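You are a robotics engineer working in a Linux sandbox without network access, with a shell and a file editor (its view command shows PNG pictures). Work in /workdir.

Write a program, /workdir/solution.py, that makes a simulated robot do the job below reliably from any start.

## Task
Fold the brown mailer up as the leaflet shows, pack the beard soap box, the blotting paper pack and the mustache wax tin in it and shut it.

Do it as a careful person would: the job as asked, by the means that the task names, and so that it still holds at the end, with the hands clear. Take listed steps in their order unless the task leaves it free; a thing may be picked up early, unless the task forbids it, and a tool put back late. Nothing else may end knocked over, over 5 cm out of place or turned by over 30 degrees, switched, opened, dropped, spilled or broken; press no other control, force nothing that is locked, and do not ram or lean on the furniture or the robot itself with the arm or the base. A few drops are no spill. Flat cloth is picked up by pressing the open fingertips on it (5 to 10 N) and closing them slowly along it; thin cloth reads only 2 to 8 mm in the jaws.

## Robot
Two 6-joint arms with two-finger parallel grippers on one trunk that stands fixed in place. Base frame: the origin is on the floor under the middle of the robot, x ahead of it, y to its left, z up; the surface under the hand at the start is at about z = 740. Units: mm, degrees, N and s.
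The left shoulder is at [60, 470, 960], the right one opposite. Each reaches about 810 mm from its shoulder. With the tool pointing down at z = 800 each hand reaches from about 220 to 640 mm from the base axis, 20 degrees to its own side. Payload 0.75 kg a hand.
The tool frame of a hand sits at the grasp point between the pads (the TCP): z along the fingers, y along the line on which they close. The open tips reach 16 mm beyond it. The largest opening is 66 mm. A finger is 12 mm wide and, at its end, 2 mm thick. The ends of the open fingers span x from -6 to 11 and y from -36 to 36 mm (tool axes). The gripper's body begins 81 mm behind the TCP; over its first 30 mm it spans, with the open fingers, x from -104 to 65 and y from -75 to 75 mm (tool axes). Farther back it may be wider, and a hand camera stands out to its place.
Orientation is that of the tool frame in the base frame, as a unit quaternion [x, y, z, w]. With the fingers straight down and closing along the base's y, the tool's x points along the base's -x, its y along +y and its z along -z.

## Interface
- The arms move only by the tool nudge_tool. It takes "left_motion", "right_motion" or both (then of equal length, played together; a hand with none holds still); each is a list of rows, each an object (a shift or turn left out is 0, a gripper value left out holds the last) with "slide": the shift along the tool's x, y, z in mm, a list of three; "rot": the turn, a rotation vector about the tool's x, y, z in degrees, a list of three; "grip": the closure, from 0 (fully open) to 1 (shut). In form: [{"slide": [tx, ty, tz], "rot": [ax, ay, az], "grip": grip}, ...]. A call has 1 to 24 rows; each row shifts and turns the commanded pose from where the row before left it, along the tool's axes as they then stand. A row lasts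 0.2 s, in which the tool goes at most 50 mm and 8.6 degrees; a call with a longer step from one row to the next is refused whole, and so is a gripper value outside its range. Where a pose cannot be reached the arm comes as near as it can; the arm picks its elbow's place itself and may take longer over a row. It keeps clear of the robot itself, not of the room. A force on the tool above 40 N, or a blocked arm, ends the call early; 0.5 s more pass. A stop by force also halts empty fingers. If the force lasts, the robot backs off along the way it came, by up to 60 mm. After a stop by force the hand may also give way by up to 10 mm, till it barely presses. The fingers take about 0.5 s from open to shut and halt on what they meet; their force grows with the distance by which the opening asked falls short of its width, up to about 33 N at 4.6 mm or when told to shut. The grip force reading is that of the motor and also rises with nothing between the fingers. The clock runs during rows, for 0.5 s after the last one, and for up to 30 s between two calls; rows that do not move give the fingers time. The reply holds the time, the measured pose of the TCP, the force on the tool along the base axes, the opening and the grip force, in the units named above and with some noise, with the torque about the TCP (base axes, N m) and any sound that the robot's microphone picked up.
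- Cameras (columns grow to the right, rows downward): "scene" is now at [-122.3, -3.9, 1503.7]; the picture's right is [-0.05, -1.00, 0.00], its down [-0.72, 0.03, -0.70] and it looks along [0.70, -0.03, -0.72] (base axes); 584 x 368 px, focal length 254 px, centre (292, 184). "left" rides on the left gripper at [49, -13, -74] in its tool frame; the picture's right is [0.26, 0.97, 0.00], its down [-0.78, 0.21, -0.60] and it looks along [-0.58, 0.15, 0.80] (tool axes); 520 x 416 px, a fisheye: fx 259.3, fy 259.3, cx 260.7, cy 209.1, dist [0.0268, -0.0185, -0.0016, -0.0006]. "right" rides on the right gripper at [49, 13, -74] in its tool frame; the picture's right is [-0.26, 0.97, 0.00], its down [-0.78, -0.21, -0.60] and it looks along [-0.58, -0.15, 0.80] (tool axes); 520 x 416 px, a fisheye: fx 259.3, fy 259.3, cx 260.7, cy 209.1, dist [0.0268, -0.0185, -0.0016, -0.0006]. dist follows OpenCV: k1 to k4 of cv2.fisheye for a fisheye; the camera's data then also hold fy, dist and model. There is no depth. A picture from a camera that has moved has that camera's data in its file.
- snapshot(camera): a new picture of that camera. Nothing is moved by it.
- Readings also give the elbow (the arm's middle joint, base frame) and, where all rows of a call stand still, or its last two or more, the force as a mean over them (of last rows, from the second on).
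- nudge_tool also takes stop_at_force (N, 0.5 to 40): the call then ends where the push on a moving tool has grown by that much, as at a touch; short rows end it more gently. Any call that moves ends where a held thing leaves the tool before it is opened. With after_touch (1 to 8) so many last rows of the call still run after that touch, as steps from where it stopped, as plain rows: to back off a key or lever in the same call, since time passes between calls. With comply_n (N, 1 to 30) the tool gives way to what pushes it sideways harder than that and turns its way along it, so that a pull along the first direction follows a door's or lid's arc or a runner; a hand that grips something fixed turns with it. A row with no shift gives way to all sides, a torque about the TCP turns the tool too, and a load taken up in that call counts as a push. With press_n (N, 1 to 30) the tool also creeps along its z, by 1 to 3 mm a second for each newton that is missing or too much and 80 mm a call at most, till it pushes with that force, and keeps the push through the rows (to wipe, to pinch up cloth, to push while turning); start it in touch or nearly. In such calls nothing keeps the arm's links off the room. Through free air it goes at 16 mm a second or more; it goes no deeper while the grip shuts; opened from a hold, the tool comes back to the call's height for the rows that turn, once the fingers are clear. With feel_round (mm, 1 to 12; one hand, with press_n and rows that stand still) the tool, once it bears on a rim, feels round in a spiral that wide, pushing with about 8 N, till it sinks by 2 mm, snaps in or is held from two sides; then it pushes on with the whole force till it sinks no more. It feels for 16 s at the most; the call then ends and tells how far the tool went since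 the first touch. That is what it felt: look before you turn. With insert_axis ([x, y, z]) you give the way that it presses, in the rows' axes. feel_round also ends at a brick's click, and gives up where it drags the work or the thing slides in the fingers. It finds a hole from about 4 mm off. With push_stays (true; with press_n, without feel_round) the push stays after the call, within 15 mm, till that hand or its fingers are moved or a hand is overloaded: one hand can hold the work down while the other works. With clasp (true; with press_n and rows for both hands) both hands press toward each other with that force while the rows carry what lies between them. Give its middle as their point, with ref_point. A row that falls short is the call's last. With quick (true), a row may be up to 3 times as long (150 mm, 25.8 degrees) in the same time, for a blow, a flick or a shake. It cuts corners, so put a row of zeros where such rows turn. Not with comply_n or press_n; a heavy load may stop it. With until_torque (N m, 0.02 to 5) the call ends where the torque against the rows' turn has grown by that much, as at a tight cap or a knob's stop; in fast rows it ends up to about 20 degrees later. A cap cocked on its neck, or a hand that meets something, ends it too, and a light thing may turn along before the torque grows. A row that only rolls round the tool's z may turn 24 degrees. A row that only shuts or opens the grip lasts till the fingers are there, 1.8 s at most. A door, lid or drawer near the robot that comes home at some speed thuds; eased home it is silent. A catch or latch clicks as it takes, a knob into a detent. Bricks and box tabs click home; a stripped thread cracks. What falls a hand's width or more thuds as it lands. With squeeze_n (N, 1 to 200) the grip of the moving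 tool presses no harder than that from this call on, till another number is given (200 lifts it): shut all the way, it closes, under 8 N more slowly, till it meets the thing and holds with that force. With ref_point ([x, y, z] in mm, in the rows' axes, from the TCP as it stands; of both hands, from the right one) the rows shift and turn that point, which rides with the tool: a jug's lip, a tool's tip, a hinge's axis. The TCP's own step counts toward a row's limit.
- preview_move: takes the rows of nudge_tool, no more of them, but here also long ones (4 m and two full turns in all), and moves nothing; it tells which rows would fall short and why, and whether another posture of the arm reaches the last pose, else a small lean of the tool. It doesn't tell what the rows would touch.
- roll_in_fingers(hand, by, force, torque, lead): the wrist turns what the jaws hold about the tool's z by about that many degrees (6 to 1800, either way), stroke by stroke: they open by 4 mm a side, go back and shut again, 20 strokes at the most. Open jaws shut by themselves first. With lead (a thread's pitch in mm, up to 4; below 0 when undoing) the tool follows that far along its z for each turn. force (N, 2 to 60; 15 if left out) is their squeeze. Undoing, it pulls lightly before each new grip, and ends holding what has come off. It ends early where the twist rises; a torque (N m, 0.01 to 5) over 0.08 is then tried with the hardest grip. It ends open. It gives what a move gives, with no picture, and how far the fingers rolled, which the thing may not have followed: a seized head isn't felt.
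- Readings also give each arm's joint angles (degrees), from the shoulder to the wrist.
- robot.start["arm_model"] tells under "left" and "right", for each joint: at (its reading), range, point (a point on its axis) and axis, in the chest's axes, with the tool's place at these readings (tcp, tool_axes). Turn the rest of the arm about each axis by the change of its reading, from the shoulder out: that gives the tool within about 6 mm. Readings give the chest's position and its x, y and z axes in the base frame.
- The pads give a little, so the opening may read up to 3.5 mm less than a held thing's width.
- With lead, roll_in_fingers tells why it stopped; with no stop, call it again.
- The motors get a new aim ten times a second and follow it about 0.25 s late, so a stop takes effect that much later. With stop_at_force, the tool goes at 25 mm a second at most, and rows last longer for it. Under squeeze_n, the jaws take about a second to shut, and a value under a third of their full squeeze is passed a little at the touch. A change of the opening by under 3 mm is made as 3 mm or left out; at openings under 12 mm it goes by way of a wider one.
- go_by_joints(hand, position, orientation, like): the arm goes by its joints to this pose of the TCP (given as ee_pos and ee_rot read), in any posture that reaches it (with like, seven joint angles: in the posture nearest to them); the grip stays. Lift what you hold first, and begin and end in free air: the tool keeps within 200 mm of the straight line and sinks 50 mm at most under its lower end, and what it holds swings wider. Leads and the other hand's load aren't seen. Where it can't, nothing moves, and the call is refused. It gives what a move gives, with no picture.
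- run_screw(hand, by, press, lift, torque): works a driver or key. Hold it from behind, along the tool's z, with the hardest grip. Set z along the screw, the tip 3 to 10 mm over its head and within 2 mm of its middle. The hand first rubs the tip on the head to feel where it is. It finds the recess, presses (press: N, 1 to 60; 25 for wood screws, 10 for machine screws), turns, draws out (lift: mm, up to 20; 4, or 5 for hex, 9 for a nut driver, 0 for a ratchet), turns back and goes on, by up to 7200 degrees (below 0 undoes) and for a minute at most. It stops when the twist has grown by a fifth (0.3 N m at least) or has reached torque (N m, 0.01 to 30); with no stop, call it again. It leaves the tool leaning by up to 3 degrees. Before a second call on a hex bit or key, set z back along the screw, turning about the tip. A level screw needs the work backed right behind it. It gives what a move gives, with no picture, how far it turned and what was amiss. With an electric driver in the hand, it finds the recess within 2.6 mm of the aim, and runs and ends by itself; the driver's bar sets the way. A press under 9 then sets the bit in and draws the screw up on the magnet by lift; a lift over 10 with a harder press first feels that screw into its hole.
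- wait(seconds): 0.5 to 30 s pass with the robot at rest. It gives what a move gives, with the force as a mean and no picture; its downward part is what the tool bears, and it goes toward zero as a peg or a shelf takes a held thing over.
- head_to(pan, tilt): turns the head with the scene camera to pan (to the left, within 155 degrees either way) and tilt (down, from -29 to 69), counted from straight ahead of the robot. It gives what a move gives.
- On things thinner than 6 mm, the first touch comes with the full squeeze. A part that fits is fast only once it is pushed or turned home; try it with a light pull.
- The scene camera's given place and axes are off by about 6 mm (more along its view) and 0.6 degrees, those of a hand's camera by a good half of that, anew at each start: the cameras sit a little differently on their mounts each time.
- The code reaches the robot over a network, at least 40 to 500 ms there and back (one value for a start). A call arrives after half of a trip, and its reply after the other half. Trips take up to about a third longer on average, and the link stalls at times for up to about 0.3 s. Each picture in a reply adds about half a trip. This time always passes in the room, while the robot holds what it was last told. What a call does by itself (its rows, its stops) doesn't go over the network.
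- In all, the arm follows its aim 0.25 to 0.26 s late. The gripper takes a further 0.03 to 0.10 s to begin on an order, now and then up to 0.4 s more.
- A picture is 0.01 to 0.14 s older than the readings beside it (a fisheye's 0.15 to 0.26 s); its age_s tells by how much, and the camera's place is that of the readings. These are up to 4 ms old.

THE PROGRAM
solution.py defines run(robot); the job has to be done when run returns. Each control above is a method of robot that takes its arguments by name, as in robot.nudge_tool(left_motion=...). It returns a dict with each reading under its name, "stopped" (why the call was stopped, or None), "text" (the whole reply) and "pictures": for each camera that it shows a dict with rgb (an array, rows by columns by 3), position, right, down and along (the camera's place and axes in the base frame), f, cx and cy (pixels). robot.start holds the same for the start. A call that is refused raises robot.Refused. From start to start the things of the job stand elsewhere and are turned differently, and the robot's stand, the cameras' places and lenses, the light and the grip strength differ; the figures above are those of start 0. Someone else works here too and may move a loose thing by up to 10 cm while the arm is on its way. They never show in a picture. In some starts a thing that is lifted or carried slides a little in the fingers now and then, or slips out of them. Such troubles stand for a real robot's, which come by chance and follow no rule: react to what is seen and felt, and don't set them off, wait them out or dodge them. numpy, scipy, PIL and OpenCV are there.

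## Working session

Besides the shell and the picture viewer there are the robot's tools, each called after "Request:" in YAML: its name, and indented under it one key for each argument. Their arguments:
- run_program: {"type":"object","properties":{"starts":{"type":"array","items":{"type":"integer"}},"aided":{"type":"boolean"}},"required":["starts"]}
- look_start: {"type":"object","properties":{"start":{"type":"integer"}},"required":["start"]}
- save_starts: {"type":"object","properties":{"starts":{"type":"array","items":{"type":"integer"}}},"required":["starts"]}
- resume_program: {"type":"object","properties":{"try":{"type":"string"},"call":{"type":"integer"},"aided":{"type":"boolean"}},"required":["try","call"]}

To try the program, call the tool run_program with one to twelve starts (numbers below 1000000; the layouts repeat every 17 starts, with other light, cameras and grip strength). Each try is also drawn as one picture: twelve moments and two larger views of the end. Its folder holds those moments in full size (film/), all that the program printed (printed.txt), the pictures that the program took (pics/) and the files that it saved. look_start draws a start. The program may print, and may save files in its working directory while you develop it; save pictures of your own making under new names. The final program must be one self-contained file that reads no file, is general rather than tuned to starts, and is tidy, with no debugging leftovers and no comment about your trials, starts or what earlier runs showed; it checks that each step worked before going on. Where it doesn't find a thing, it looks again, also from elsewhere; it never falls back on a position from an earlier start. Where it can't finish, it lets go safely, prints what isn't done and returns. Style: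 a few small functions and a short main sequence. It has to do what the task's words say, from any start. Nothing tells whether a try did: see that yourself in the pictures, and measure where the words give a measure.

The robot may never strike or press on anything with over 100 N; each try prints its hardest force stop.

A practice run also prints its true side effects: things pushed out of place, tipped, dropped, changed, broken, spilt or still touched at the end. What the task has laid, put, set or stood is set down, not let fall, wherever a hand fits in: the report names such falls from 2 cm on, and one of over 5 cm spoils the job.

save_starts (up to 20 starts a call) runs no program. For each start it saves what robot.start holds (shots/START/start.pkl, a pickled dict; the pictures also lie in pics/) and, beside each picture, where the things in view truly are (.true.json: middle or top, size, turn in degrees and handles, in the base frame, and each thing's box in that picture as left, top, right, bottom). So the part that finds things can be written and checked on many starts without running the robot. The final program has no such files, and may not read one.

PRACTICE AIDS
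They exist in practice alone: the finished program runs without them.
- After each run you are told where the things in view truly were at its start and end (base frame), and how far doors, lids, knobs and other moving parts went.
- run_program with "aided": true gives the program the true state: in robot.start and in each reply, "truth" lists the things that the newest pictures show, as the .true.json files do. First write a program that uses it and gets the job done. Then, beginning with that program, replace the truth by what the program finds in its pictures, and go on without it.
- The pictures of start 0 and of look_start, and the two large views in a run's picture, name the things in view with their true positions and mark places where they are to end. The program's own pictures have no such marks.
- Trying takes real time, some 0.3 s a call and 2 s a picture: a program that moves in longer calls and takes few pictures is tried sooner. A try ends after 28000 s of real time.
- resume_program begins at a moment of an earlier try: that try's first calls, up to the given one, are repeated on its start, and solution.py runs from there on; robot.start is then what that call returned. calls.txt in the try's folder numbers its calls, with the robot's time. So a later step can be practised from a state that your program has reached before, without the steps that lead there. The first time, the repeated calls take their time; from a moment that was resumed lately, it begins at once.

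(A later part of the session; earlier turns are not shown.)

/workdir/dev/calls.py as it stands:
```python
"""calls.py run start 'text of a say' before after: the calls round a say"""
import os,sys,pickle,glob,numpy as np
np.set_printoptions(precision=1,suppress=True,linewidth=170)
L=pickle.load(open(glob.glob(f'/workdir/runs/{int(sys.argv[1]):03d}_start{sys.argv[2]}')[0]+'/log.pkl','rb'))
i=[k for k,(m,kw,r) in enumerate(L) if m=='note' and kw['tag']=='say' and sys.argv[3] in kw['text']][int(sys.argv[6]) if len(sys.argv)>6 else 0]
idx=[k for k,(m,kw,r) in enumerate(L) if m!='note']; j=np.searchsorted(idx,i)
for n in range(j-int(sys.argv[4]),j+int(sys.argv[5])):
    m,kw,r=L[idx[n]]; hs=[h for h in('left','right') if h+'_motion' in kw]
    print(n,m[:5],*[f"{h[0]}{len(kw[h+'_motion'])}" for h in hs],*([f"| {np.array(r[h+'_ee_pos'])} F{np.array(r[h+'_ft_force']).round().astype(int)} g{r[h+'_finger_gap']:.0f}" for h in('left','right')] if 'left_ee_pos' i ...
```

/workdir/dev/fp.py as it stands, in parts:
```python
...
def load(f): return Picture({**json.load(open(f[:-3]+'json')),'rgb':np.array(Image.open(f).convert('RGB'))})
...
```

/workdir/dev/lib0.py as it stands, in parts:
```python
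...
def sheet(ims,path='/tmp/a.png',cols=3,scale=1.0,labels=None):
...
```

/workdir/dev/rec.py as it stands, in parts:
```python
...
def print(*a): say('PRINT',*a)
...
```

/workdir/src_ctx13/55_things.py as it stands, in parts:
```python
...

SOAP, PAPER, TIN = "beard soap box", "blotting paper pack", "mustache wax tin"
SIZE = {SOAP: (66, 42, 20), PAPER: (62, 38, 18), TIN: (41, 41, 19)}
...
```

```bash
cd /workdir && cat src/80_steps.py
```

```text
# ---------------------------------------------------------------- folding

# The mailer is folded at the bench. While its lid lies flat it needs more room ahead, and so lies nearer.
BENCH, NEAR = np.array([362, 10, 0]), np.array([278, 10, 0])


def drag(rig, place):
    """Slide the blank to a place with a fingertip on each side of it."""
    belief, hands, start = rig.belief, rig.hands.values(), rig.belief.box()
    points = (-10, 125), (35, 125), (40, 75), (88, 112), (175, 105)
    for hand in hands:
        ahead = [min(apply(box, (*p, 0) * hand.mirror)[0] for box in (start, box_at(place))) > 260 for p in points]
        hand.land(points[np.argmax(ahead)], hand.squared(180, 30, 90), 9)
    paths = {hand.name: [] for hand in hands}
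    for stage in np.linspace(belief.place(), place, 6)[1:]:
        for hand in hands:
            tip = apply(hand.arm.way.tool, TIP)
            shift = apply(box_at(stage) @ inv(start), tip) - tip
            paths[hand.name].append(hand.arm.way.shifted(shift, force=hand.arm.way.force + 4 * unit(shift) - 2 * UP))
    belief.x[belief.PLACE] = place
    rig.move(paths, step=6)
    rig.move({hand.name: [hand.arm.way.shifted(0 * UP), hand.arm.way.shifted(8 * UP)] for hand in hands}, step=3)


def push(hand, holder, ways, step=8.0):
    """Take a hand through waypoints while the holding hand sets itself against the push."""
    rest = holder.arm.way
    braced = [rest.shifted(0 * UP, force=rest.force[2] * UP - 0.55 * way.force * (1, 1, 0)) for way in ways]
    hand.rig.move({hand.name: ways, holder.name: braced}, step)
    watch(hand, holder)


def force_home(hand, holder, way, limit=22.0):
    """Bear down until the fingertip is as deep as the waypoint or presses with the limit, and let the crease set."""
    want, normal = apply(way.tool, TIP), unit(way.force)
    for _ in range(12):
        push(hand, holder, [way], step=4)
        short = (want - hand.arm.tip()) @ normal
        if short < 0.7 or hand.arm.force[2] > limit:
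            break
        way = way.shifted(-min(short, 2.0) * UP, force=way.force)
    hand.rig.pause(6)
    watch(hand, holder)


def pry(hand, holder, panel, edge, inward, heading, shape, strokes, slack):
    """Lift a flat panel with one upright finger against its cut edge; shape(angle) gives the hinge angles.

    The first stroke (angle, force) holds by friction alone and leaves the edge a little up; the second gets under it.
    A finger that gets ahead of its way by more than the slack has slipped."""
    rig, edge, inward = hand.rig, np.array([*edge, 0.0]), unit([*inward, 0])
    outward = np.degrees(np.arctan2(-inward[1], -inward[0]))
    finger = np.sign(wrap(heading - outward))

    def way(point, force=0.0):
        return hand.way(point, (heading, 6, outward), OPENING, finger, force * inward)

    def stage(angle, depth, force):
        point = hand.spot(panel, edge, shape(angle))
        return way(point + (level - min(depth, point[2] / 2)) * UP - (force == 0) * 6 * inward, force)

    def stroke(low, top, force, depth):
        for part in (0.1, 2, force):
            start = stage(low, depth, part)
            push(hand, holder, [start.shifted(0 * UP, force=start.force + hand.arm.way.force[2] * UP)], 2)
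            if low == 0:
                rig.press(hand.name, 4)
        angles = low + (top - low) * np.array([0.02, 0.04, 0.07, 0.11, 0.17, 0.25, 0.375, 0.5, 0.625, 0.75, 0.875, 1])
        push(hand, holder, [stage(a, depth, force if a < 30 else 0.6 * force) for a in angles], 5)
        ahead = np.linalg.norm(hand.arm.tip() - apply(hand.arm.way.tool, TIP))
        rig.pause(3)
        return ahead

    def find_table(clearance):
        hand.go(way(edge - clearance * inward + 9 * UP))
        rig.feel(hand.name, way(edge - clearance * inward + 4 * UP), 2.0)
        return hand.tip(finger)[2] + 0.4

    hand.swing(way(edge - 5 * inward + 60 * UP))
    hand.go(way(edge - 5 * inward + 25 * UP))
    rig.belief.loosen(3, 1)
    rig.look(hand.name)
    (first, force), (second, _) = strokes
    level, height, low = find_table(5), hand.spot(panel, edge, hand.angles())[2], 0
    if height > 20:
        low = min(range(second - 4), key=lambda a: abs(hand.spot(panel, edge, shape(a))[2] - height))
        hand.go(stage(low, 10, 0))
    else:
        for more in (0, 2, 1):
            held = stroke(0, first, force + more, 0) < slack
            push(hand, holder, [stage(t * first, 0, 0) for t in (1, 0.6, 0.3)], 10)
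            level = find_table(5 if held else 8)
            if held:
                break
            say('slip', more)
    if stroke(low, *strokes[1], 10) > 22:
        raise Unfinished("the edge slipped off the finger")


def lift_lid(hand, holder):
    """Pry the lid up by its wing, so that it stays half way up afterwards."""
    def turned(angle, force):
        box = hand.rig.belief.box()
        return Way(box @ fold({"back": angle})["back"] @ inv(box) @ pried.tool, OPENING, force * pried.force)

    WATCH[:] = "back", "lid", "left wing"
    holder.hold((-10, -5), (30, 25, 78), 18)
    pry(hand, holder, "left wing", (212, 115), (-0.89, -0.46), 110,
        lambda a: {"back": a, "lid": min(8, 0.4 * a)}, ((22, 5.5), (48, 5.5)), 12)
    pried = hand.arm.way
    push(hand, holder, [turned(a, 0.7) for a in (8, 16, 24, 30)])
    hand.rig.pause(4)
    push(hand, holder, [turned(a, 0) for a in (22, 10, -2, -14)], 12)
    hand.leave((10, 45, 0), (10, 30, 60))


def fold_front(hand, holder):
    """Card springs back by a good third, so the wall is folded far over."""
    def way(angle, pushing=1):
        frame = fold({"front": angle})["front"]
        edge = hand.spot("front", (-119.4, np.interp(angle, (55, 100), (26, 42)), -1.4), {"front": angle})
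        normal, down = (frame[:3, 2], frame[:3, 0]) if angle > 90 else (np.array([1, 0, 0]), -UP)
        stance = -90, np.interp(angle, (45, 100), (6, 20)), np.interp(angle, (45, 75), (180, 100))
        return hand.way(edge + 10 * down, stance, OPENING, 1, pushing * 4.5 * normal)

    WATCH[:] = "front", "back", "left front ear"
    holder.hold((12, 3), (-90, 38, 65), 23, (0, 0, 110))
    if hand.angles()["front"] < 32:
        pry(hand, holder, "front", (-119.4, 26), (1, 0), -90, lambda a: {"front": a}, ((26, 9), (45, 9)), 10)
    else:
        start = way(30, 0).shifted(hand.along((-6, 0, 0)))
        hand.swing(start.shifted(70 * UP))
        hand.go(start)
        push(hand, holder, [way(a) for a in (35, 45)], 6)
    push(hand, holder, [way(a) for a in range(55, 146, 10)], 10)
    force_home(hand, holder, way(153))
    push(hand, holder, [way(a, 0) for a in range(140, 75, -15)], 12)
    hand.leave((-15, 10, 60))


def fold_back(hand, holder):
    """Swing the lid over with a level finger under the tuck flap, then slide down it and press on the back wall."""
    def way(angle, reach=245, pushing=1):
        angles = {"back": angle, "lid": pushing * np.interp(reach, (120, 245), (0, 7))}
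        lean = min(np.interp(angle, (25, 50), (74, 80)), np.interp(reach, (170, 245), (40, 80)))
        toward = np.interp(angle, (25, 50), (14, 0)) + np.interp(reach, (105, 245), (70, 90))
        point = reach, np.interp(reach, (105, 245), (30, 60)), np.interp(reach, (170, 245), (-3.5, -10))
        force = pushing * 200 / (reach - FLOOR_U) * fold(angles)["lid"][:3, 2]
        stance = np.interp(angle, (40, 130), (95, 160)), lean, toward
        return hand.way(hand.spot("lid", point, angles), stance, force=force)

    WATCH[:] = "back", "lid", "front", "left back ear"
    holder.hold((-10, 147), (180, 38, 90), 20, (0, 30, 60))
    start = hand.angles()["back"] - 3
    hand.swing(way(start, pushing=0).shifted(hand.along((0, 100, 10))))
    hand.go(way(start, pushing=0))
    push(hand, holder, [way(a) for a in np.linspace(start, 130, 10)[1:]], 10)
    push(hand, holder, [way(130, reach) for reach in (220, 195, 170, 140, 105)], 6)
    force_home(hand, holder, way(151, 105))
    push(hand, holder, [way(131, r, 0.3) for r in (105, 145, 195)] + [way(a, pushing=0) for a in range(125, 75, -12)], 10)
    hand.leave((0, 100, 0))


def fold_flap(hand, holder, way, behind, top):
    """Push a flap from behind round its upright crease, wait for the crease to set and let it come back."""
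    start = way(-10, 0).shifted(hand.along(behind))
    hand.swing(start.shifted(hand.along((0, 85, 65))))
    hand.go(start)
    push(hand, holder, [way(a) for a in np.linspace(-10, top, 11)], 10)
    hand.rig.pause(5)
    push(hand, holder, [way(a, 0) for a in range(135, 74, -15)], 12)
    hand.shift((0, 90, 65))


def flap_stance(angle, wall):
    stances = {"front": ((200, 55, 90), (200, 55, 77)), "back": ((-20, 55, 90), (0, 55, 103))}[wall]
    return [np.interp(angle, (60, 140), pair) for pair in zip(*stances)]


def fold_ear(hand, holder, wall):
    """The ear is pushed low down, where the push hardly bends its wall."""
    ear, end = f"left {wall} ear", np.sign(PANELS[wall][1][0])

    def way(angle, pushing=1):
        angles = {wall: 87, ear: angle}
        point = hand.spot(ear, (75 * end, 131, -3 - 3 * abs(np.cos(np.radians(angle)))), angles)
        return hand.way(point, flap_stance(angle, wall), force=pushing * 1.8 * fold(angles)[ear][:3, 2])

    WATCH[:] = f"{hand.name} {wall} ear", wall
    fold_flap(hand, holder, way, (36 * end, -10, 0), 150)


def fold_ears(hand, holder):
    holder.clamp()
    for wall in "back", "front":
        if hand.angles()[f"left {wall} ear"] < 70:
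            fold_ear(hand, holder, wall)
    hand.leave((0, 5, 20))


# The side walls are worked on at this u, clear of the lid.
SIDE_U = -8


def rolling(hand, outer, curl, reach, pushing=1):
    """A fingertip on the inner wall, so far from its crease; the other finger comes up to the outer wall."""
    top = np.interp(curl, (25, 50, 135), (4, 16, 98))
    angles = {"left outer": outer, "left top": top, "left inner": curl - top}
    point = hand.spot("left inner", (SIDE_U, 163.1 + reach, -2), angles)
    lean, gap = np.interp(curl, (135, 155), (10, 0)), np.interp(curl, (135, 155), (OPENING, 50))
    force = np.interp(curl, (20, 35), (0.4, 1)) * 150 / (reach + 5) * fold(angles)["left inner"][:3, 2]
    force[1] = min(force[1], np.interp(curl, (60, 100), (0, -1.5)))
    return hand.way(point, (0, lean, 90), gap, 1, pushing * force)


def raise_side(hand, holder):
    def prying(angle):
        outer, curl = np.interp(angle, (0, 28, 70), (0, 5, 35)), np.interp(angle, (0, 28, 70), (0, 28, 42))
        return {"left outer": outer, "left top": 0.3 * curl, "left inner": 0.7 * curl}

    def raising(outer):
        edge = hand.spot("left inner", (SIDE_U, 225.3, -1.4), {"left outer": outer, "left top": 10, "left inner": 28})
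        return hand.way(edge - 12 * UP, (0, 6, 90), np.interp(outer, (40, 80), (OPENING, 25)), -1, (0, -2, 0))

    WATCH[:] = [f"{hand.name} {n}" for n in ("outer", "top", "inner", "front ear", "back ear")] + ["front", "back"]
    holder.clamp(20)
    pry(hand, holder, "left inner", (SIDE_U, 225.3), (0, -1), 0, prying, ((22, 9), (70, 9)), 20)
    push(hand, holder, [raising(a) for a in (45, 58, 70, 80, 90)])
    hand.rig.pause(3)
    push(hand, holder, [hand.arm.way.shifted(hand.along(v)) for v in ((0, 20, 10), (0, 90, 30), (0, 150, 30))], 15)
    hand.leave((0, 0, 30))


def square_back(hand, holder):
    """Push the back wall nearly upright by the lid's wing.

    Leaning more, its ears stand too high for the side walls; leaning less, the wings are in their way."""
    lid = hand.angles()["lid"]
    ways = [hand.way(hand.spot("lid", (182, 122, -6), {"back": a, "lid": lid}), (180, 55, 85)) for a in (65, 74, 81, 85.5)]
    hand.swing(ways[0].shifted(hand.along((0, 70, 50))))
    for way in ways:
        hand.go(way, step=6)
        hand.rig.settle(hand.name, 1.2)
        watch(hand, holder)
    hand.go(ways[0])
    hand.shift((0, 70, 50))


def roll_side(hand, holder):
    """Roll the inner wall over the ears, pushing close to the creases first so that the wall's top bends too."""
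    start = rolling(hand, 45, 15, 50, 0)
    ways = [rolling(hand, a, 22, 50) for a in (50, 70, 90)] + [rolling(hand, 90, 25, 11)]
    ways += [rolling(hand, 90, c, np.interp(c, (105, 156), (11, 58))) for c in (45, 60, 80, 100, 115, 130, 140, 148, 156)]
    hand.swing(start.shifted(hand.along((0, 40, 50))))
    hand.go(start.shifted(hand.along((0, 30, 0))), start.shifted(hand.along((0, 15, 0))))
    hand.rig.settle(hand.name, 2.0)
    for way in ways:
        push(hand, holder, [way])


def latch_side(hand, holder):
    """Squeeze the rolled wall together and draw the inner wall down until both its tabs have clicked."""
    rig, clicks, first = hand.rig, hand.rig.clicks, hand.arm.way
    for higher in (0, 20, 10, 25):
        if higher:
            push(hand, holder, [first.shifted(hand.along((0, 3, higher)), 24)], 12)
        rig.grip(hand.name, 0)
        watch(hand, holder)
        for _ in range(4):
            if hand.arm.gap > 12:
                push(hand, holder, [hand.arm.way.shifted(3 * UP)] * 3)
        top = hand.tip()[2]
        for force in range(8, 40, 4):
            hand.go(hand.arm.way.shifted(0 * UP, force=-force * UP))
            if hand.tip()[2] < top - 3 or hand.arm.force[2] > 29:
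                break
        watch(hand, holder)
        hand.shift((0, 0, hand.tip()[2] - top))
        rig.grip(hand.name, 24)
        watch(hand, holder)
        if rig.clicks >= clicks + 2:
            break
    hand.leave((0, 0, 100))


def fold_side(hand, holder):
    WATCH[:] = [f"{hand.name} {n}" for n in ("outer", "top", "inner", "front ear", "back ear")] + ["front", "back"]
    if hand.angles()["left top"] + hand.angles()["left inner"] > 70:
        raise Unfinished("the wall has sprung back curled")
    holder.clamp(20)
    square_back(hand, holder)
    mark(hand.rig, 'squared ' + hand.name, '')
    roll_side(hand, holder)
    mark(hand.rig, 'rolled ' + hand.name, '')
    latch_side(hand, holder)


def seat_side(hand):
    """Bear on the top of a side wall until its tabs are home."""
    WATCH[:] = [f"{hand.name} {n}" for n in ("outer", "top", "inner", "front ear", "back ear")] + ["front", "back"]
    rig, way = hand.rig, hand.way(np.array([-28, 86, 72]), (-90, 3, 90), 14)
    hand.swing(way.shifted(50 * UP))
    hand.go(way.shifted(4 * UP))
    rig.settle(hand.name)
    rig.feel(hand.name, way, 3.0)
    for force in (12, 20, 30):
        rig.press(hand.name, force)
        watch(hand, hand)
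    rig.pause(3)
    hand.leave((0, 0, 10), (0, 0, 50))


# ---------------------------------------------------------------- shutting

def lead_tuck(hand, holder, hinge, far, back):
    """Take the tuck flap by its corner, turn a hinge far over, wait for the crease to set and bring it back."""
    def way(angle, gap, out=0.0):
        moved = box @ fold({**now, hinge: angle})["tuck"] @ inv(box @ fold(upright)["tuck"])
        return Way(moved @ grasp.tool @ pose(None, (0, 0, -out)), gap)

    WATCH[:] = "back", "lid", "tuck"
    holder.hold_ridge()
    rig, box, now, upright = hand.rig, hand.rig.belief.box(), hand.angles(), {"back": 90}
    grasp = hand.way(hand.spot("tuck", (252, 52, 0), upright), (-90, 60, 90))
    hand.swing(way(now[hinge], 40, 60))
    hand.go(way(now[hinge], 40))
    rig.settle(hand.name, 1.5)
    rig.grip(hand.name, 4)
    watch(hand, holder)
    push(hand, holder, [way(a, 4) for a in np.linspace(now[hinge], far, 9)[1:]], 10)
    rig.pause(5)
    push(hand, holder, [way(a, 4) for a in np.linspace(far, back, 4)[1:]], 10)
    rig.grip(hand.name, 30)
    hand.leave((0, 55, 30))


def fold_wing(hand, holder):
    def way(angle, pushing=1):
        angles = {"back": 89, "lid": pushing * np.interp(angle, (0, 30, 90, 150), (0, 7, 0, -4)), "left wing": angle}
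        point = hand.spot("left wing", (168, 125, -3 - 3 * abs(np.cos(np.radians(angle)))), angles)
        return hand.way(point, flap_stance(angle, "back"), force=pushing * 3 * fold(angles)["left wing"][:3, 2])

    WATCH[:] = "back", "lid", "tuck", hand.name + " wing"
    holder.clamp(20, 20, 10)
    fold_flap(hand, holder, way, (15, 0, 0), 152)
    hand.leave((0, 5, 10))


def shut_lid(hand, holder):
    """One fingertip on the tuck flap and one on the lid bring the lid down with the flap inside the front wall.

    The holding hand makes way for the lid once the flap is in."""
    def both(lid, tuck, on_lid, on_tuck, forward, down):
        angles = {"back": 89.5, "lid": lid, "tuck": tuck}
        rear = hand.spot("lid", (229 - on_lid, 30, -1.4), angles)
        front = hand.spot("tuck", (229 + on_tuck, 30, -1.4), angles)
        u, _, z = rear - front
        tilt = np.degrees(np.arctan2(z, u))
        stance = -90, np.hypot(tilt, 22), np.degrees(np.arctan2(22, -tilt))
        return hand.way((rear + front) / 2, stance, np.hypot(u, z), force=(forward, 0, -down))

    def one(panel, reach, lid, tuck, down):
        point = hand.spot(panel, (reach, 30, -1.4), {"back": 89.5, "lid": lid, "tuck": tuck})
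        return hand.way(point, (-90, 22, 90), OPENING, 1 if panel == "tuck" else -1, (0, 0, -down))

    WATCH[:] = "back", "lid", "tuck", "left wing", "right wing", "front"
    holder.hold_ridge()
    ways = [one("tuck", 271, 0, tuck, down) for tuck, down in ((55, 0), (80, 2), (100, 3))]
    ways += [both(*stage) for stage in ((3, 116, 20, 42, 0, 3), (15, 116, 27, 41, -1, 4), (30, 118, 35, 39, 0, 5),
                                        (45, 120, 42, 37, 1, 6), (55, 120, 47, 35, 2, 6), (63, 118, 50, 31, 2, 6),
                                        (72, 111, 54, 24, 2, 6))]
    ways += [one("lid", 175, lid, 90, down) for lid, down in ((76, 5), (83, 6), (90, 8), (91, 14))]
    hand.swing(ways[0].shifted(30 * UP))
    for way in ways[:9]:
        push(hand, holder, [way], 6)
    holder.leave((0, 0, 6), (0, 30, 15), (0, 15, 40))
    for way in ways[9:]:
        hand.go(way, step=6)
        watch(hand, holder)
    hand.leave((0, 0, 10), (0, 0, 60))
```

```bash
cd /workdir && export W=zzz; python3 dev/calls.py 71 122 'PRINT lift the lid' 10 3 | cut -c1-200; echo; python3 dev/calls.py 71 122 'PRINT raise the front' 14 3 0| cut -c1-200; echo;  python3 dev/calls.py 71 122 'PRINT raise the front' 14 3 1| cut -c1-200; dev/ss 71 122 | sed -n 41,110p | cut -c1-150
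```

```text
277 nudge l5 r5 | [464.  119.8 761.2] F[ 4 -3  0] g66 | [263.7  17.9 761.2] F[-1 -1 19] g0   box [276.0, 10.0, 741.0] 2.0 t0
278 nudge l1 | [461.6 118.1 761. ] F[ 2 -1 -1] g66 | [263.7  17.9 761.2] F[-1  0 19] g0   box [276.0, 10.0, 741.0] 2.0 t0
279 nudge l1 | [459.6 116.5 761.2] F[ 1 -1 -1] g66 | [263.7  17.9 761.2] F[-1 -2 19] g0   box [276.0, 10.0, 741.0] 2.0 t0
280 nudge l1 | [459.7 116.7 761.1] F[ 3 -3  1] g66 | [263.7  17.9 761.2] F[-1  1 19] g0   box [276.0, 10.0, 741.0] 2.0 t0
281 nudge l1 | [459.7 116.7 761. ] F[ 0 -1  2] g66 | [263.8  17.9 761.2] F[-2 -1 19] g0   box [276.0, 10.0, 741.0] 2.0 t0
282 nudge l1 r1 | [457.4 115.4 761.1] F[2 1 2] g66 | [263.7  17.9 761.2] F[-1  0 20] g0   box [276.0, 10.0, 741.0] 2.0 t0
283 nudge l1 | [457.4 115.4 761.1] F[4 0 3] g66 | [263.7  17.9 761.2] F[-1  0 18] g0   box [276.0, 10.0, 741.0] 2.0 t0
284 nudge l2 r2 | [457.1 115.6 761.4] F[5 2 1] g66 | [263.8  17.8 761.2] F[-4 -6 20] g0   box [276.0, 10.0, 741.0] 2.0 t0
285 nudge l1 | [457.2 115.6 761.3] F[8 1 6] g66 | [263.8  17.8 761.2] F[-4 -5 22] g0   box [276.0, 10.0, 741.0] 2.0 t0
286 nudge l19 r19 | [456.6 116.2 761.8] F[-1  0  0] g66 | [265.1  19.1 763.3] F[0 0 0] g0 stopped in row 4 (right hand):  box [275.0, 9.0, 742.0] 2.0 t0
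287 nudge l1 | [456.7 116.2 761.9] F[-1  0  1] g66 | [265.2  19.  763.1] F[0 0 0] g0   box [275.0, 9.0, 742.0] 2.0 t0
288 nudge l10 | [460.8 120.  858.1] F[ 0 -1 -2] g66 | [265.   18.8 762.9] F[0 0 0] g0   box [275.0, 8.0, 742.0] 2.0 t0
289 nudge l17 | [345.4 230.6 987.6] F[ 2 -2  0] g66 | [265.   18.8 762.5] F[ 0 -1 -1] g0   box [275.0, 8.0, 742.0] 2.0 t0

483 nudge l1 | [278.6  45.1 763.8] F[-1  3  1] g66 | [385.6   0.3 755.7] F[-1 -1 23] g0   box [371.0, 11.0, 741.0] -1.0 t0
484 nudge l1 | [278.8  44.4 763.7] F[-1  2  1] g66 | [385.6   0.3 755.7] F[ 0 -1 22] g0   box [371.0, 11.0, 741.0] -1.0 t0
485 nudge l1 | [278.9  44.9 761.8] F[-1  2  2] g66 | [385.6   0.3 755.7] F[-1  0 23] g0   box [371.0, 11.0, 741.0] -1.0 t0
486 nudge l1 | [279.   44.8 761.8] F[-1  2  1] g66 | [385.6   0.3 755.7] F[-1 -1 23] g0   box [371.0, 11.0, 741.0] -1.0 t0
487 nudge l1 | [279.   44.7 761.6] F[-1  2  1] g66 | [385.6   0.3 755.7] F[-1 -1 23] g0   box [371.0, 11.0, 741.0] -1.0 t0
488 nudge l1 | [279.1  44.6 761.3] F[0 1 1] g66 | [385.6   0.3 755.7] F[ 0 -1 23] g0   box [371.0, 11.0, 741.0] -1.0 t0
489 nudge l1 | [278.9  44.6 760.2] F[-1  4  3] g66 | [385.6   0.3 755.7] F[ 0 -2 23] g0   box [371.0, 11.0, 741.0] -1.0 t0
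490 nudge l1 | [279.   44.6 760.2] F[-2  4  3] g66 | [385.6   0.3 755.7] F[-1 -1 23] g0   box [371.0, 11.0, 741.0] -1.0 t0
491 nudge l3 r3 | [281.4  44.9 760.5] F[-2  2  1] g66 | [385.6   0.3 755.7] F[ 0  0 22] g0   box [371.0, 11.0, 741.0] -1.0 t0
492 nudge l1 | [282.5  44.7 760.2] F[-2  3  3] g66 | [385.6   0.3 755.7] F[ 0  0 22] g0   box [371.0, 11.0, 741.0] -1.0 t0
493 nudge l1 r1 | [282.9  44.2 760.2] F[-4  2  8] g66 | [385.7   0.3 755.7] F[ 2  1 20] g0   box [371.0, 11.0, 741.0] -1.0 t0
494 nudge l1 | [282.9  44.1 760.2] F[-3  4  6] g66 | [385.6   0.3 755.7] F[ 3  2 22] g0   box [371.0, 11.0, 741.0] -1.0 t0
495 nudge l3 r3 | [287.3  45.1 760.4] F[-11   2   5] g66 | [385.8   0.3 755.8] F[ 6  2 19] g0   box [371.0, 11.0, 741.0] -1.0 t0
496 nudge l17 r17 | [289.7  45.5 764. ] F[-1  2  0] g66 | [386.1   0.7 757.6] F[1 0 0] g0 stopped in row 5 (right hand):  box [374.0, 12.0, 741.0] -2.0 t0
497 nudge l1 | [289.7  45.4 763.9] F[0 1 0] g66 | [386.2   0.7 757.6] F[1 0 0] g0   box [374.0, 12.0, 741.0] -2.0 t0
498 nudge l10 | [281.5  45.8 859.6] F[ 1  0 -2] g66 | [386.1   0.6 757.3] F[1 1 0] g0   box [374.0, 12.0, 741.0] -2.0 t0
499 nudge l17 | [329.4 142.6 924.8] F[ 3 -2 -1] g66 | [386.2   0.4 756.9] F[0 0 0] g0   box [374.0, 12.0, 741.0] -2.0 t0

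577 nudge l12 r12 | [318.6  48.6 789.9] F[-6 -1 -2] g66 | [403.3   1.5 755.7] F[ 5  1 20] g0   box [389.0, 11.0, 741.0] -1.0 t0
578 wait | [320.1  48.7 792. ] F[-6 -1  0] g66 | [403.3   1.5 755.7] F[ 5  0 20] g0   box [389.0, 11.0, 741.0] -1.0 t0
579 nudge l6 r6 | [296.   48.3 769.2] F[ 0 -1  1] g66 | [403.3   1.3 755.6] F[ 0  1 23] g0   box [389.0, 11.0, 741.0] -1.0 t0
580 nudge l1 | [293.5  48.  768.9] F[ 2 -4 -2] g66 | [403.3   1.3 755.6] F[ 0  0 22] g0   box [389.0, 11.0, 741.0] -1.0 t0
581 nudge l3 | [293.5  48.3 763.6] F[1 0 1] g66 | [403.3   1.3 755.6] F[ 0  1 24] g0   box [389.0, 11.0, 741.0] -1.0 t0
582 nudge l1 | [293.4  48.6 762.8] F[ 0 -1  0] g66 | [403.3   1.2 755.6] F[ 0  2 23] g0   box [389.0, 11.0, 741.0] -1.0 t0
583 nudge l1 | [292.6  48.5 761.9] F[ 1 -1  1] g66 | [403.3   1.2 755.6] F[ 1  1 23] g0   box [389.0, 11.0, 741.0] -1.0 t0
584 nudge l1 | [292.   49.1 760.5] F[-1  0  3] g66 | [403.3   1.2 755.6] F[ 0  1 22] g0   box [389.0, 11.0, 741.0] -1.0 t0
585 nudge l1 | [292.   49.1 760.4] F[0 1 6] g66 | [403.3   1.2 755.6] F[ 2  1 24] g0   box [389.0, 11.0, 741.0] -1.0 t0
586 nudge l5 r5 | [299.9  47.5 761.3] F[-1  2  0] g66 | [403.3   1.2 755.6] F[ 1  2 23] g0   box [389.0, 11.0, 741.0] -1.0 t0
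587 nudge l1 | [299.9  47.7 760.5] F[0 2 1] g66 | [403.3   1.2 755.6] F[-1  0 23] g0   box [389.0, 11.0, 741.0] -1.0 t0
588 nudge l1 | [300.3  47.7 760.1] F[-1  3  5] g66 | [403.3   1.2 755.6] F[ 1  0 23] g0   box [389.0, 11.0, 741.0] -1.0 t0
589 nudge l1 r1 | [300.4  47.5 760.1] F[-4  4  3] g66 | [403.3   1.3 755.6] F[ 2  1 20] g0   box [389.0, 11.0, 741.0] -1.0 t0
590 nudge l4 r4 | [314.3  52.7 760.9] F[0 2 2] g66 | [403.5   1.2 757.8] F[-1  0  0] g0 stopped in row 4 (right hand):  box [393.0, 13.0, 742.0] -1.0 t0
591 nudge l1 | [313.2  52.  760.9] F[0 1 0] g66 | [403.5   1.3 757.8] F[-2 -1  0] g0   box [393.0, 13.0, 742.0] -1.0 t0
592 nudge l10 | [304.2  50.5 857.8] F[-1  0 -2] g66 | [403.6   1.4 757.8] F[-2 -2  0] g0   box [393.0, 13.0, 742.0] -1.0 t0
593 nudge l17 | [339.4 145.4 926. ] F[ 2 -2 -2] g66 | [403.8   1.5 757.9] F[-1 -1  0] g0   box [393.0, 13.0, 742.0] -1.0 t0
[41] 3 -0 -0 | want [185 107  26] off [-0.8 -1.   0.3] gap 66 F [-3  2  2] [-1 -1 23]
[41] 2 -0 -0 | want [181 104   4] off [ 1.1  0.9 -0.5] gap 66 F [ 5 -4 -1] [ 0 -2 21]
[41] 2 -0 -0 | want [181 104   4] off [-1.3 -0.1 -0.3] gap 66 F [3 1 2] [-2  1 16]
[41] 2 -0 -0 | want [181 104   4] off [-2.8 -0.  -0.2] gap 66 F [6 3 0] [-4 -5 21]
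[41] 42 13 11 | want [120 104 117] off [-0.1 -0.6  1.4] gap 66 F [ 6 -1  1] [-2 -1 19]
[41] 74 11 11 | want [ 52 104 133] off [-0.6 -1.2  1.8] gap 66 F [ 4 -1  1] [-2  0 18]
[41] 37 1 2 | want [146 104  99] off [1.8 0.4 0.4] gap 66 F [-4  3  0] [ 1  1 19]
[44] shares 0.69 0.69 0.85 err [-1.9 -1.5 -0.3]
[44] T lift the lid
[47] shares 0.91 0.76 0.88 err [-0.8 -2.   0.3]
[47] T bring the blank to 370
[50] shares 0.91 0.75 0.87 err [-1.1 -1.3 -0.1]
[50] T bring the blank to 370
[52] shares 0.86 0.73 err [-1.5 -1.4 -0.1]
[53] 0 32 0 | want [-87  26   4] off [-4.6 -1.4 -0.4] gap 66 F [-1  2  2] [ 1  2 22]
[53] 0 32 0 | want [-87  26   4] off [ 0.6  0.8 -0.7] gap 66 F [-3  3  3] [ 2  1 22]
[53] 0 32 0 | want [-87  26   4] off [ 1.1  0.2 -0.5] gap 66 F [-12   2   4] [ 8  4 20]
[53] 24 32 0 | want [-80  26  32] off [-0.2 -0.3 -1.7] gap 66 F [-11   1  -3] [ 8  4 20]
[53] 9 32 0 | want [-92  26  12] off [-1.5  1.4 -0.3] gap 66 F [ 0 -1  2] [ 0  0 22]
[53] 9 32 0 | want [-87  26   4] off [-2.6 -0.8 -0.1] gap 66 F [-2  2  1] [ 0  0 22]
[53] 9 32 0 | want [-87  26   4] off [-1.1 -1.4 -0.4] gap 66 F [-4  2  8] [ 2  1 20]
[53] 9 32 0 | want [-87  26   4] off [ 3.5 -0.5 -0.1] gap 66 F [-11   2   5] [ 6  2 19]
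[53] PRINT raise the front wall: a move was stopped: stopped in row 5 (right hand): the force on the tool passed its limit at 40 N (the readings are f
[56] shares 0.89 0.76 0.86 err [-1.5 -2.   0.4]
[56] T raise the front wall
[59] shares 0.81 0.72 0.86 err [-1.5 -1.7  0.4]
[59] T bring the blank to 385
[61] shares 0.8 0.71 err [-1.5 -1.9  0.4]
[62] 11 32 0 | want [-87  26   4] off [-0.   0.5 -0.3] gap 66 F [-2  3  2] [ 0 -1 22]
[62] 11 32 0 | want [-87  26   4] off [ 0.1  0.5 -0.6] gap 66 F [-2  1  3] [ 3  1 21]
[62] 11 32 0 | want [-87  26   4] off [ 3.5  1.5 -0. ] gap 66 F [-12   4   6] [ 6  2 18]
[62] 40 32 0 | want [-80  26  31] off [10.8  1.6  2. ] gap 66 F [-6 -1 -2] [ 5  1 20]
[62] 20 32 0 | want [-92  26  12] off [-0.6  1.1 -0. ] gap 66 F [ 0 -1  1] [ 0  1 23]
[62] slip 0
[62] 20 32 0 | want [-87  26   4] off [-2.1  0.4  0.5] gap 66 F [-1  2  0] [ 1  2 23]
[62] 20 32 0 | want [-87  26   4] off [-1.7  0.4 -0.7] gap 66 F [-4  4  3] [ 2  1 20]
[62] PRINT raise the front wall: a move was stopped: stopped in row 4 (right hand): the force on the tool passed its limit at 40 N (the readings are f
[65] shares 0.87 0.7 0.86 err [-0.7 -2.4 -0.4]
[65] T raise the front wall
[68] shares 0.88 0.72 0.85 err [-0.9 -1.8  0.4]
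[68] T bring the blank to 387
[70] shares 0.82 0.67 err [-0.6 -1.4  0.5]
[71] 20 32 0 | want [-87  26   4] off [-0.7 -0.3 -0.5] gap 66 F [-1  2  0] [ 0  0 24]
[71] 20 32 0 | want [-87  26   4] off [-0.8  0.1 -0.6] gap 66 F [-3  2  3] [ 1 -1 23]
[71] 20 32 0 | want [-87  26   4] off [9.2 3.4 0.4] gap 66 F [-10   2   4] [ 8  4 20]
[71] 49 32 0 | want [-80  26  31] off [19.6  6.5  1.1] gap 66 F [-4 -2 -4] [ 6  3 18]
[71] 26 32 0 | want [-92  26  12] off [-0.6  0.5 -0.1] gap 66 F [ 0 -1  1] [ 0  0 23]
[71] slip 0
[71] 26 32 0 | want [-87  26   4] off [-0.4  0.4  0.7] gap 66 F [-2  2  0] [-2  0 23]
[71] 26 32 0 | want [-87  26   4] off [-0.8  0.6 -0.4] gap 66 F [-3  1  5] [ 0  0 22]
[71] 30 32 0 | want [-87  26   4] off [17.   5.9  0.5] gap 66 F [-6  1  3] [10  3 21]
[71] 58 32 0 | want [-80  26  31] off [30.1 12.3  1.2] gap 66 F [-2  0 -4] [ 9  4 21]
[71] 32 32 0 | want [-92  26  12] off [-1.2  0.6 -0.2] gap 66 F [0 0 1] [-3 -3 24]
[71] slip 2
[71] 26 32 0 | want [-87  26   4] off [-1.2  0.7  0.2] gap 66 F [-2  2  1] [-3 -3 24]
[71] 26 32 0 | want [-87  26   4] off [-0.6  0.9 -1.2] gap 66 F [-4  2 10] [ 0  0 23]
[71] 33 32 0 | want [-87  26   4] off [19.2  5.9  0.3] gap 66 F [-5  0  2] [ 8  1 21]
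[71] 57 32 0 | want [-80  26  32] off [28.7 13.6  0.4] gap 66 F [-2 -1 -4] [ 8  3 22]
[71] 32 32 0 | want [-92  26  13] off [-1.2  1.1  0.1] gap 66 F [1 0 0] [ 0  0 22]
[71] slip 1
[71] 26 32 0 | want [-87  26   5] off [-1.3 -0.1 -0.1] gap 66 F [-2  3  0] [ 0  0 24]
[71] 26 32 0 | want [-87  26   5] off [-1.   0.2 -1.3] gap 66 F [-3  3  5] [ 0 -1 22]
[71] 32 32 0 | want [-87  26   5] off [19.1  9.  -0.1] gap 66 F [-4  1  2] [ 7  3 19]
[71] 55 32 0 | want [-68  26  39] off [13.9  7.5 -1.8] gap 66 F [-2  0 -3] [ 3  1 20]
[71] 140 32 -8 | want [19 42 33] off [-3.2 -2.1  3.4] gap 66 F [-9  6 11] [ 2  1 22]
[71] 147 32 -26 | want [23 42 27] off [-3.6 -2.2  4.6] gap 66 F [-11  11  18] [ 0  0 22]
[71] 150 32 -36 | want [23 42 25] off [-2.5 -2.   4.8] gap 66 F [-8  8 14] [ 0 -1 22]
[71] 153 32 -50 | want [23 42 23] off [-1.  -2.3  4.4] gap 66 F [-6  4 12] [-1 -1 22]
[71] 156 32 -60 | want [23 42 22] off [ 0.  -2.   3.2] gap 66 F [-5  3 10] [-1  0 22]
[71] 158 32 -68 | want [23 42 22] off [ 0.9 -1.8  1.9] gap 66 F [-5  3  8] [-1 -2 22]
```

```bash
cd /workdir && ls runs/071_start122; python3 - <<'E'
import pickle,glob
for f in sorted(glob.glob('/workdir/runs/0[5-7]*/log.pkl')):
    L=pickle.load(open(f,'rb'))
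    lab=''
    for i,(m,kw,r) in enumerate(L):
        if m!='note' and r.get('stopped') and 'force' in r['stopped']:
            nxt=[k['text'] for mm,k,_ in L[i:] if mm=='note' and k['tag']=='say' and 'PRINT' in k['text']][:1]
            print(f[14:26],r['stopped'][:120],'|',nxt and nxt[0][:40])
E
```

```text
calls.txt
film
film.png
log.pkl
pics
printed.txt
solution.py
050_start46/ stopped in row 10 (right hand): the force on the tool passed its limit at 40 N (the readings are from after the stop); t | PRINT raise the front wall: a move was s
051_start31/ stopped in row 3 (right hand): the force on the tool passed its limit at 40 N (the readings are from after the stop); th | PRINT lift the lid: a move was stopped: 
051_start43/ stopped in row 3 (right hand): the force on the tool passed its limit at 40 N (the readings are from after the stop); th | PRINT lift the lid: a move was stopped: 
051_start43/ stopped in row 3 (right hand): the force on the tool passed its limit at 40 N (the readings are from after the stop); th | PRINT lift the lid: a move was stopped: 
056_start48/ stopped in row 2 (right hand): the force on the tool passed its limit at 40 N (the readings are from after the stop); th | PRINT raise the front wall: a move was s
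056_start51/ stopped in row 4 (right hand): the force on the tool passed its limit at 40 N (the readings are from after the stop); th | PRINT lift the lid: a move was stopped: 
056_start53/ stopped in row 3 (right hand): the force on the tool passed its limit at 40 N (the readings are from after the stop); th | PRINT raise the front wall: a move was s
056_start56/ stopped in row 3 (left hand): the force on the tool passed its limit at 40 N (the readings are from after the stop); the | PRINT roll the left wall: a move was sto
056_start56/ stopped in row 3 (left hand): the force on the tool passed its limit at 42 N (the readings are from after the stop); the | PRINT roll the left wall: a move was sto
061_start58/ stopped in row 4 (right hand): the force on the tool passed its limit at 40 N (the readings are from after the stop); th | PRINT raise the front wall: a move was s
061_start58/ stopped in row 1 (right hand): the force on the tool passed its limit at 40 N (the readings are from after the stop); th | []
061_start62/ stopped in row 3 (left hand): the force on the tool passed its limit at 40 N (the readings are from after the stop); the | PRINT roll the left wall: a move was sto
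061_start72/ stopped in row 2 (left hand): the force on the tool passed its limit at 44 N (the readings are from after the stop); the | PRINT clear the bench: a move was stoppe
063_start62/ stopped in row 2 (left hand): the force on the tool passed its limit at 43 N (the readings are from after the stop); the | PRINT roll: a move was stopped: stopped 
071_start122 stopped in row 4 (right hand): the force on the tool passed its limit at 40 N (the readings are from after the stop); th | PRINT lift the lid: a move was stopped: 
071_start122 stopped in row 5 (right hand): the force on the tool passed its limit at 40 N (the readings are from after the stop); th | PRINT raise the front wall: a move was s
071_start122 stopped in row 4 (right hand): the force on the tool passed its limit at 40 N (the readings are from after the stop); th | PRINT raise the front wall: a move was s
```

```bash
cd /workdir && for s in 114 115 117 118 119 120 121 123 124 125; do echo "== $s"; dev/ss 71 $s | grep -a -E "PRINT|down|lies|slip|see " | cut -c1-130 | tr '\n' ';' | sed 's/\[[0-9]*\] //g; s/beard soap box/soap/g; s/blotting paper pack/paper/g; s/mustache wax tin/tin/g'; echo; done
```

```text
== 114
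down soap [-2.5  0.2  0.5] 41.1 [-2.   0.6  5. ];down paper [ 2.6 -0.3 -0.1] 36.3 [-2.8  0.8  3.8];slip 0;PRINT pack the soap: the soap is not where it was;see scene beard None;down soap [ 1.6 -1.9  4.5] 41.1 [-0.7  1.7  3.6];lies beard [ 5.7 46.9];lies beard [ 5.7 46.9];down paper [0.3 1.1 1.9] 36.3 [-2.1  2.1  8.1];lies beard [ 5.9 49.4];lies blott [-3.9 -1.2];lies beard [ 5.9 49.4];lies blott [-3.9 -1.2];see right musta None;see right musta None;PRINT pack the tin: the tin is not in the fingers;down tin [-1.5 -2.6  7.7] 40.0 [-3.1 -4.7  4.1];lies beard [ 5.9 49.9];lies blott [-2.8  3.3];lies musta [ 12.9 -52.6];lies beard [ 5.9 49.9];lies blott [-2.8  3.3];lies musta [ 12.9 -52.6];
== 115
down soap [-1.8  1.7 -0.3] 41.2 [-1.  -0.5  5.3];down tin [-4.1 -2.2 -2.7] 39.6 [-4.1 -0.3  7.5];down soap [0.9 1.8 4.7] 41.2 [-0.7  0.2  7.5];lies beard [ 1.3 47.1];lies beard [ 1.3 47.1];down paper [-1.3  2.1  0.8] 36.6 [-2.1  2.2  5.6];lies beard [ 2.3 51.7];lies blott [-10.6   0.6];lies beard [ 2.3 51.7];lies blott [-10.6   0.6];down tin [1.8 0.6 8.7] 40.5 [-2.8 -4.2  3.1];lies beard [ 2.8 51.5];lies blott [-8.2  4.8];lies musta [ 16.5 -49.9];lies beard [ 2.8 51.5];lies blott [-8.2  4.8];lies musta [ 16.5 -49.9];
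== 117
down paper [-2.4  1.  -2.5] 36.1 [-1.  -0.7  3.8];see scene blott None;down tin [-1.7 -1.9 -1.6] 39.9 [-3.3 -0.5 11.7];slip 0;down soap [-0.9  1.3  5.4] 41.0 [-0.7  0.1  3.6];lies beard [ 0.3 47.5];lies beard [ 0.3 47.5];see scene blott None;down paper [-0.2  2.6  4. ] 36.1 [-2.6  4.7  7.2];lies beard [-0.4 48.6];lies blott [-4.1  0.6];lies beard [-0.4 48.6];lies blott [-4.1  0.6];down tin [0.6 1.1 8.1] 39.9 [-2.3 -5.5  5. ];lies beard [-0.  50.2];lies blott [-2.   4.5];lies musta [ 13.  -51.9];lies beard [-0.  50.2];lies blott [-2.   4.5];lies musta [ 13.  -51.9];
== 118
down paper [-3.5  2.  -2.4] 36.4 [-1.5  1.3  5.5];PRINT clear the bench: the tin is not where it was;down tin [-1.  -2.5  0.3] 40.1 [-3.1 -1.3 12.2];slip 0;down soap [ 2.1 -4.8  4.1] 41.1 [-0.7  1.6  6.2];lies beard [-1.1 43.5];lies beard [-1.1 43.5];down paper [-1.8  1.8  3.1] 36.4 [-1.7  2.2  3.4];lies beard [-1.  48.1];lies blott [-11.6   0.5];lies beard [-1.  48.1];lies blott [-11.6   0.5];down tin [1.  2.  6.1] 40.5 [-2.4 -4.   3.8];lies beard [-0.7 48.8];lies blott [-10.8   5.5];lies musta [ 14.5 -51.9];lies beard [-0.7 48.8];lies blott [-10.8   5.5];lies musta [ 14.5 -51.9];
== 119
down paper [-1.6  0.7 -1. ] 36.2 [-1.5  0.4  5.5];see scene blott None;down tin [-2.1 -0.7  0.3] 40.5 [-0.5  0.   5.9];slip 0;slip 2;slip 1;down soap [ 1.9 -2.3  8.4] 41.0 [-2.9  3.8  4.6];lies beard [-0.7 46.6];lies beard [-0.7 46.6];PRINT pack the paper: the paper is not where it was;PRINT pack the paper: no hand gets at the paper;see right blott None;see right blott None;see right blott None;PRINT pack the paper: the paper is not seen lying under the hand;see scene blott None;down paper [-0.5  0.7  2. ] 36.2 [-1.1  2.   7.2];lies beard [-1.1 50.7];lies blott [-4.1  0.2];lies beard [-1.1 50.7];lies blott [-4.1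  0.2];down tin [1.  1.9 8.1] 40.0 [-2.3 -4.5  3.6];lies beard [-1.4 51.4];lies blott [-1.   4.8];lies musta [ 16.6 -49.7];lies beard [-1.4 51.4];lies blott [-1.   4.8];lies musta [ 16.6 -49.7];
== 120
down soap [-4.4 -0.   1.3] 41.1 [-2.   1.5  2.7];down tin [-1.4 -2.5 -0. ] 40.5 [-2.7  0.   6.7];slip 0;down soap [-0.4  2.6  3.5] 41.1 [-0.9  0.4  3.5];lies beard [-3.7 48.6];lies beard [-3.7 48.6];down paper [-1.2  1.6 -0.3] 36.5 [-2.2  2.6  6.1];lies beard [-3.1 51.9];lies blott [-12.7   3.3];lies beard [-3.1 51.9];lies blott [-12.7   3.3];down tin [2.  1.9 7.3] 40.5 [-3.1 -4.9  6.2];lies beard [-3.4 52.6];lies blott [-11.1   6.4];lies musta [ 14.7 -49.9];lies beard [-3.4 52.6];lies blott [-11.1   6.4];lies musta [ 14.7 -49.9];
== 121
down paper [-2.5  1.5 -1.3] 36.7 [-1.1  1.3  5.4];down tin [-2.9 -1.2 -0.4] 40.0 [-2.6 -0.7  4.6];down soap [-1.2  4.1  4.4] 41.2 [-1.7  3.8  2.5];lies beard [-1.4 49.2];lies beard [-1.4 49.2];down paper [-0.3  1.2  0.7] 36.7 [-0.3  0.6  5.3];lies beard [-0.6 53.3];lies blott [-9.8  1.7];lies beard [ 4.5 45.9];lies blott [-9.8  1.7];down tin [1.7 3.3 6.2] 39.8 [-3.8 -4.4  6.2];lies beard [ 4.8 49.8];lies blott [-7.3  6.5];lies musta [ 14.1 -48.3];lies beard [ 4.8 49.8];lies blott [-7.3  6.5];lies musta [ 14.1 -48.3];
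== 123
down soap [-1.8  2.   0.4] 41.1 [-2.3  0.5  5.7];down tin [-2.8 -0.8 -0.4] 40.0 [-0.3 -0.6  4.4];down soap [-0.4  1.8  5.6] 41.1 [-1.1  1.   4.9];lies beard [ 1.8 50.2];lies beard [ 1.8 50.2];down paper [0.7 2.4 0.9] 36.3 [-1.4  0.9  4.4];lies beard [ 1.6 53. ];lies blott [-7.6  2. ];lies beard [ 3.  49.5];lies blott [-7.6  2. ];down tin [3.1 1.4 6.5] 40.3 [-3.3 -3.9  8.1];lies beard [ 3.5 50.3];lies blott [-5.2  5. ];lies musta [ 17.6 -51.1];lies beard [ 3.5 50.3];lies blott [-5.2  5. ];lies musta [ 17.6 -51.1];
== 124
see scene beard None;down paper [-1.9 -0.1 -1.7] 36.2 [-0.1  0.6  6.6];down tin [-3.  -3.3 -1.1] 39.8 [-2.6 -0.1 11.1];see scene beard None;slip 0;see scene beard None;PRINT pack the soap: a move was stopped: stopped in row 7 (left hand): the held thing left the tool; the commanded ;down soap [ 1.9 -3.8  5.8] 41.0 [-0.6  1.   5.8];lies beard [ 3.2 44.3];lies beard [ 3.2 44.3];down paper [-0.6  1.5  6.2] 36.2 [-1.7  3.8  7.1];lies beard [ 3.8 48.3];lies blott [-4.1  2.1];lies beard [ 3.8 48.3];lies blott [-4.1  2.1];down tin [0.9 0.9 6.1] 40.3 [-3.2 -6.1  3.2];lies beard [ 3.5 50. ];lies blott [-1.   5.7];lies musta [ 13.6 -50. ];lies beard [ 3.5 50. ];lies blott [-1.   5.7];lies musta [ 13.6 -50. ];
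== 125
down soap [-1.5  1.3  0.6] 41.0 [-1.4  0.1  5. ];down tin [-2.8 -0.7 -1.8] 40.5 [-1.8 -0.2  4. ];down soap [-0.3  1.6  5.4] 41.0 [-2.9  2.8  4.9];lies beard [ 3.2 48.2];lies beard [ 3.2 48.2];down paper [-0.   3.2  0.3] 36.2 [-3.3  4.4  5.4];lies beard [ 3.8 52.9];lies blott [-10.4   1.9];lies beard [ 3.8 52.9];lies blott [-10.4   1.9];down tin [3.3 2.6 8.9] 40.5 [-2.8 -3.6  3.9];lies beard [ 3.7 53.1];lies blott [-7.3  4.9];lies musta [ 13.1 -47.3];lies beard [ 5.2 48.1];lies blott [-7.3  4.9];lies musta [ 13.1 -47.3];
```

```bash
cd /workdir && python3 - <<'E'
from PIL import Image,ImageDraw
S=Image.new('RGB',(1200,400))
for k,(f,(x,y)) in enumerate((('runs/071_start122/pics/1227_scene.png',(152,196)),('runs/071_start122/pics/175_scene.png',(248,119)),('runs/071_start116/pics/207_scene.png',(296,259)))):
    im=Image.open(f).convert('RGB').crop((x-50,y-50,x+50,y+50)).resize((400,400),Image.NEAREST); ImageDraw.Draw(im).ellipse((160,160,240,240),outline='red'); S.paste(im,(400*k,0))
S.save('dev/sheet.png')
E
```

```text
(no output)
```

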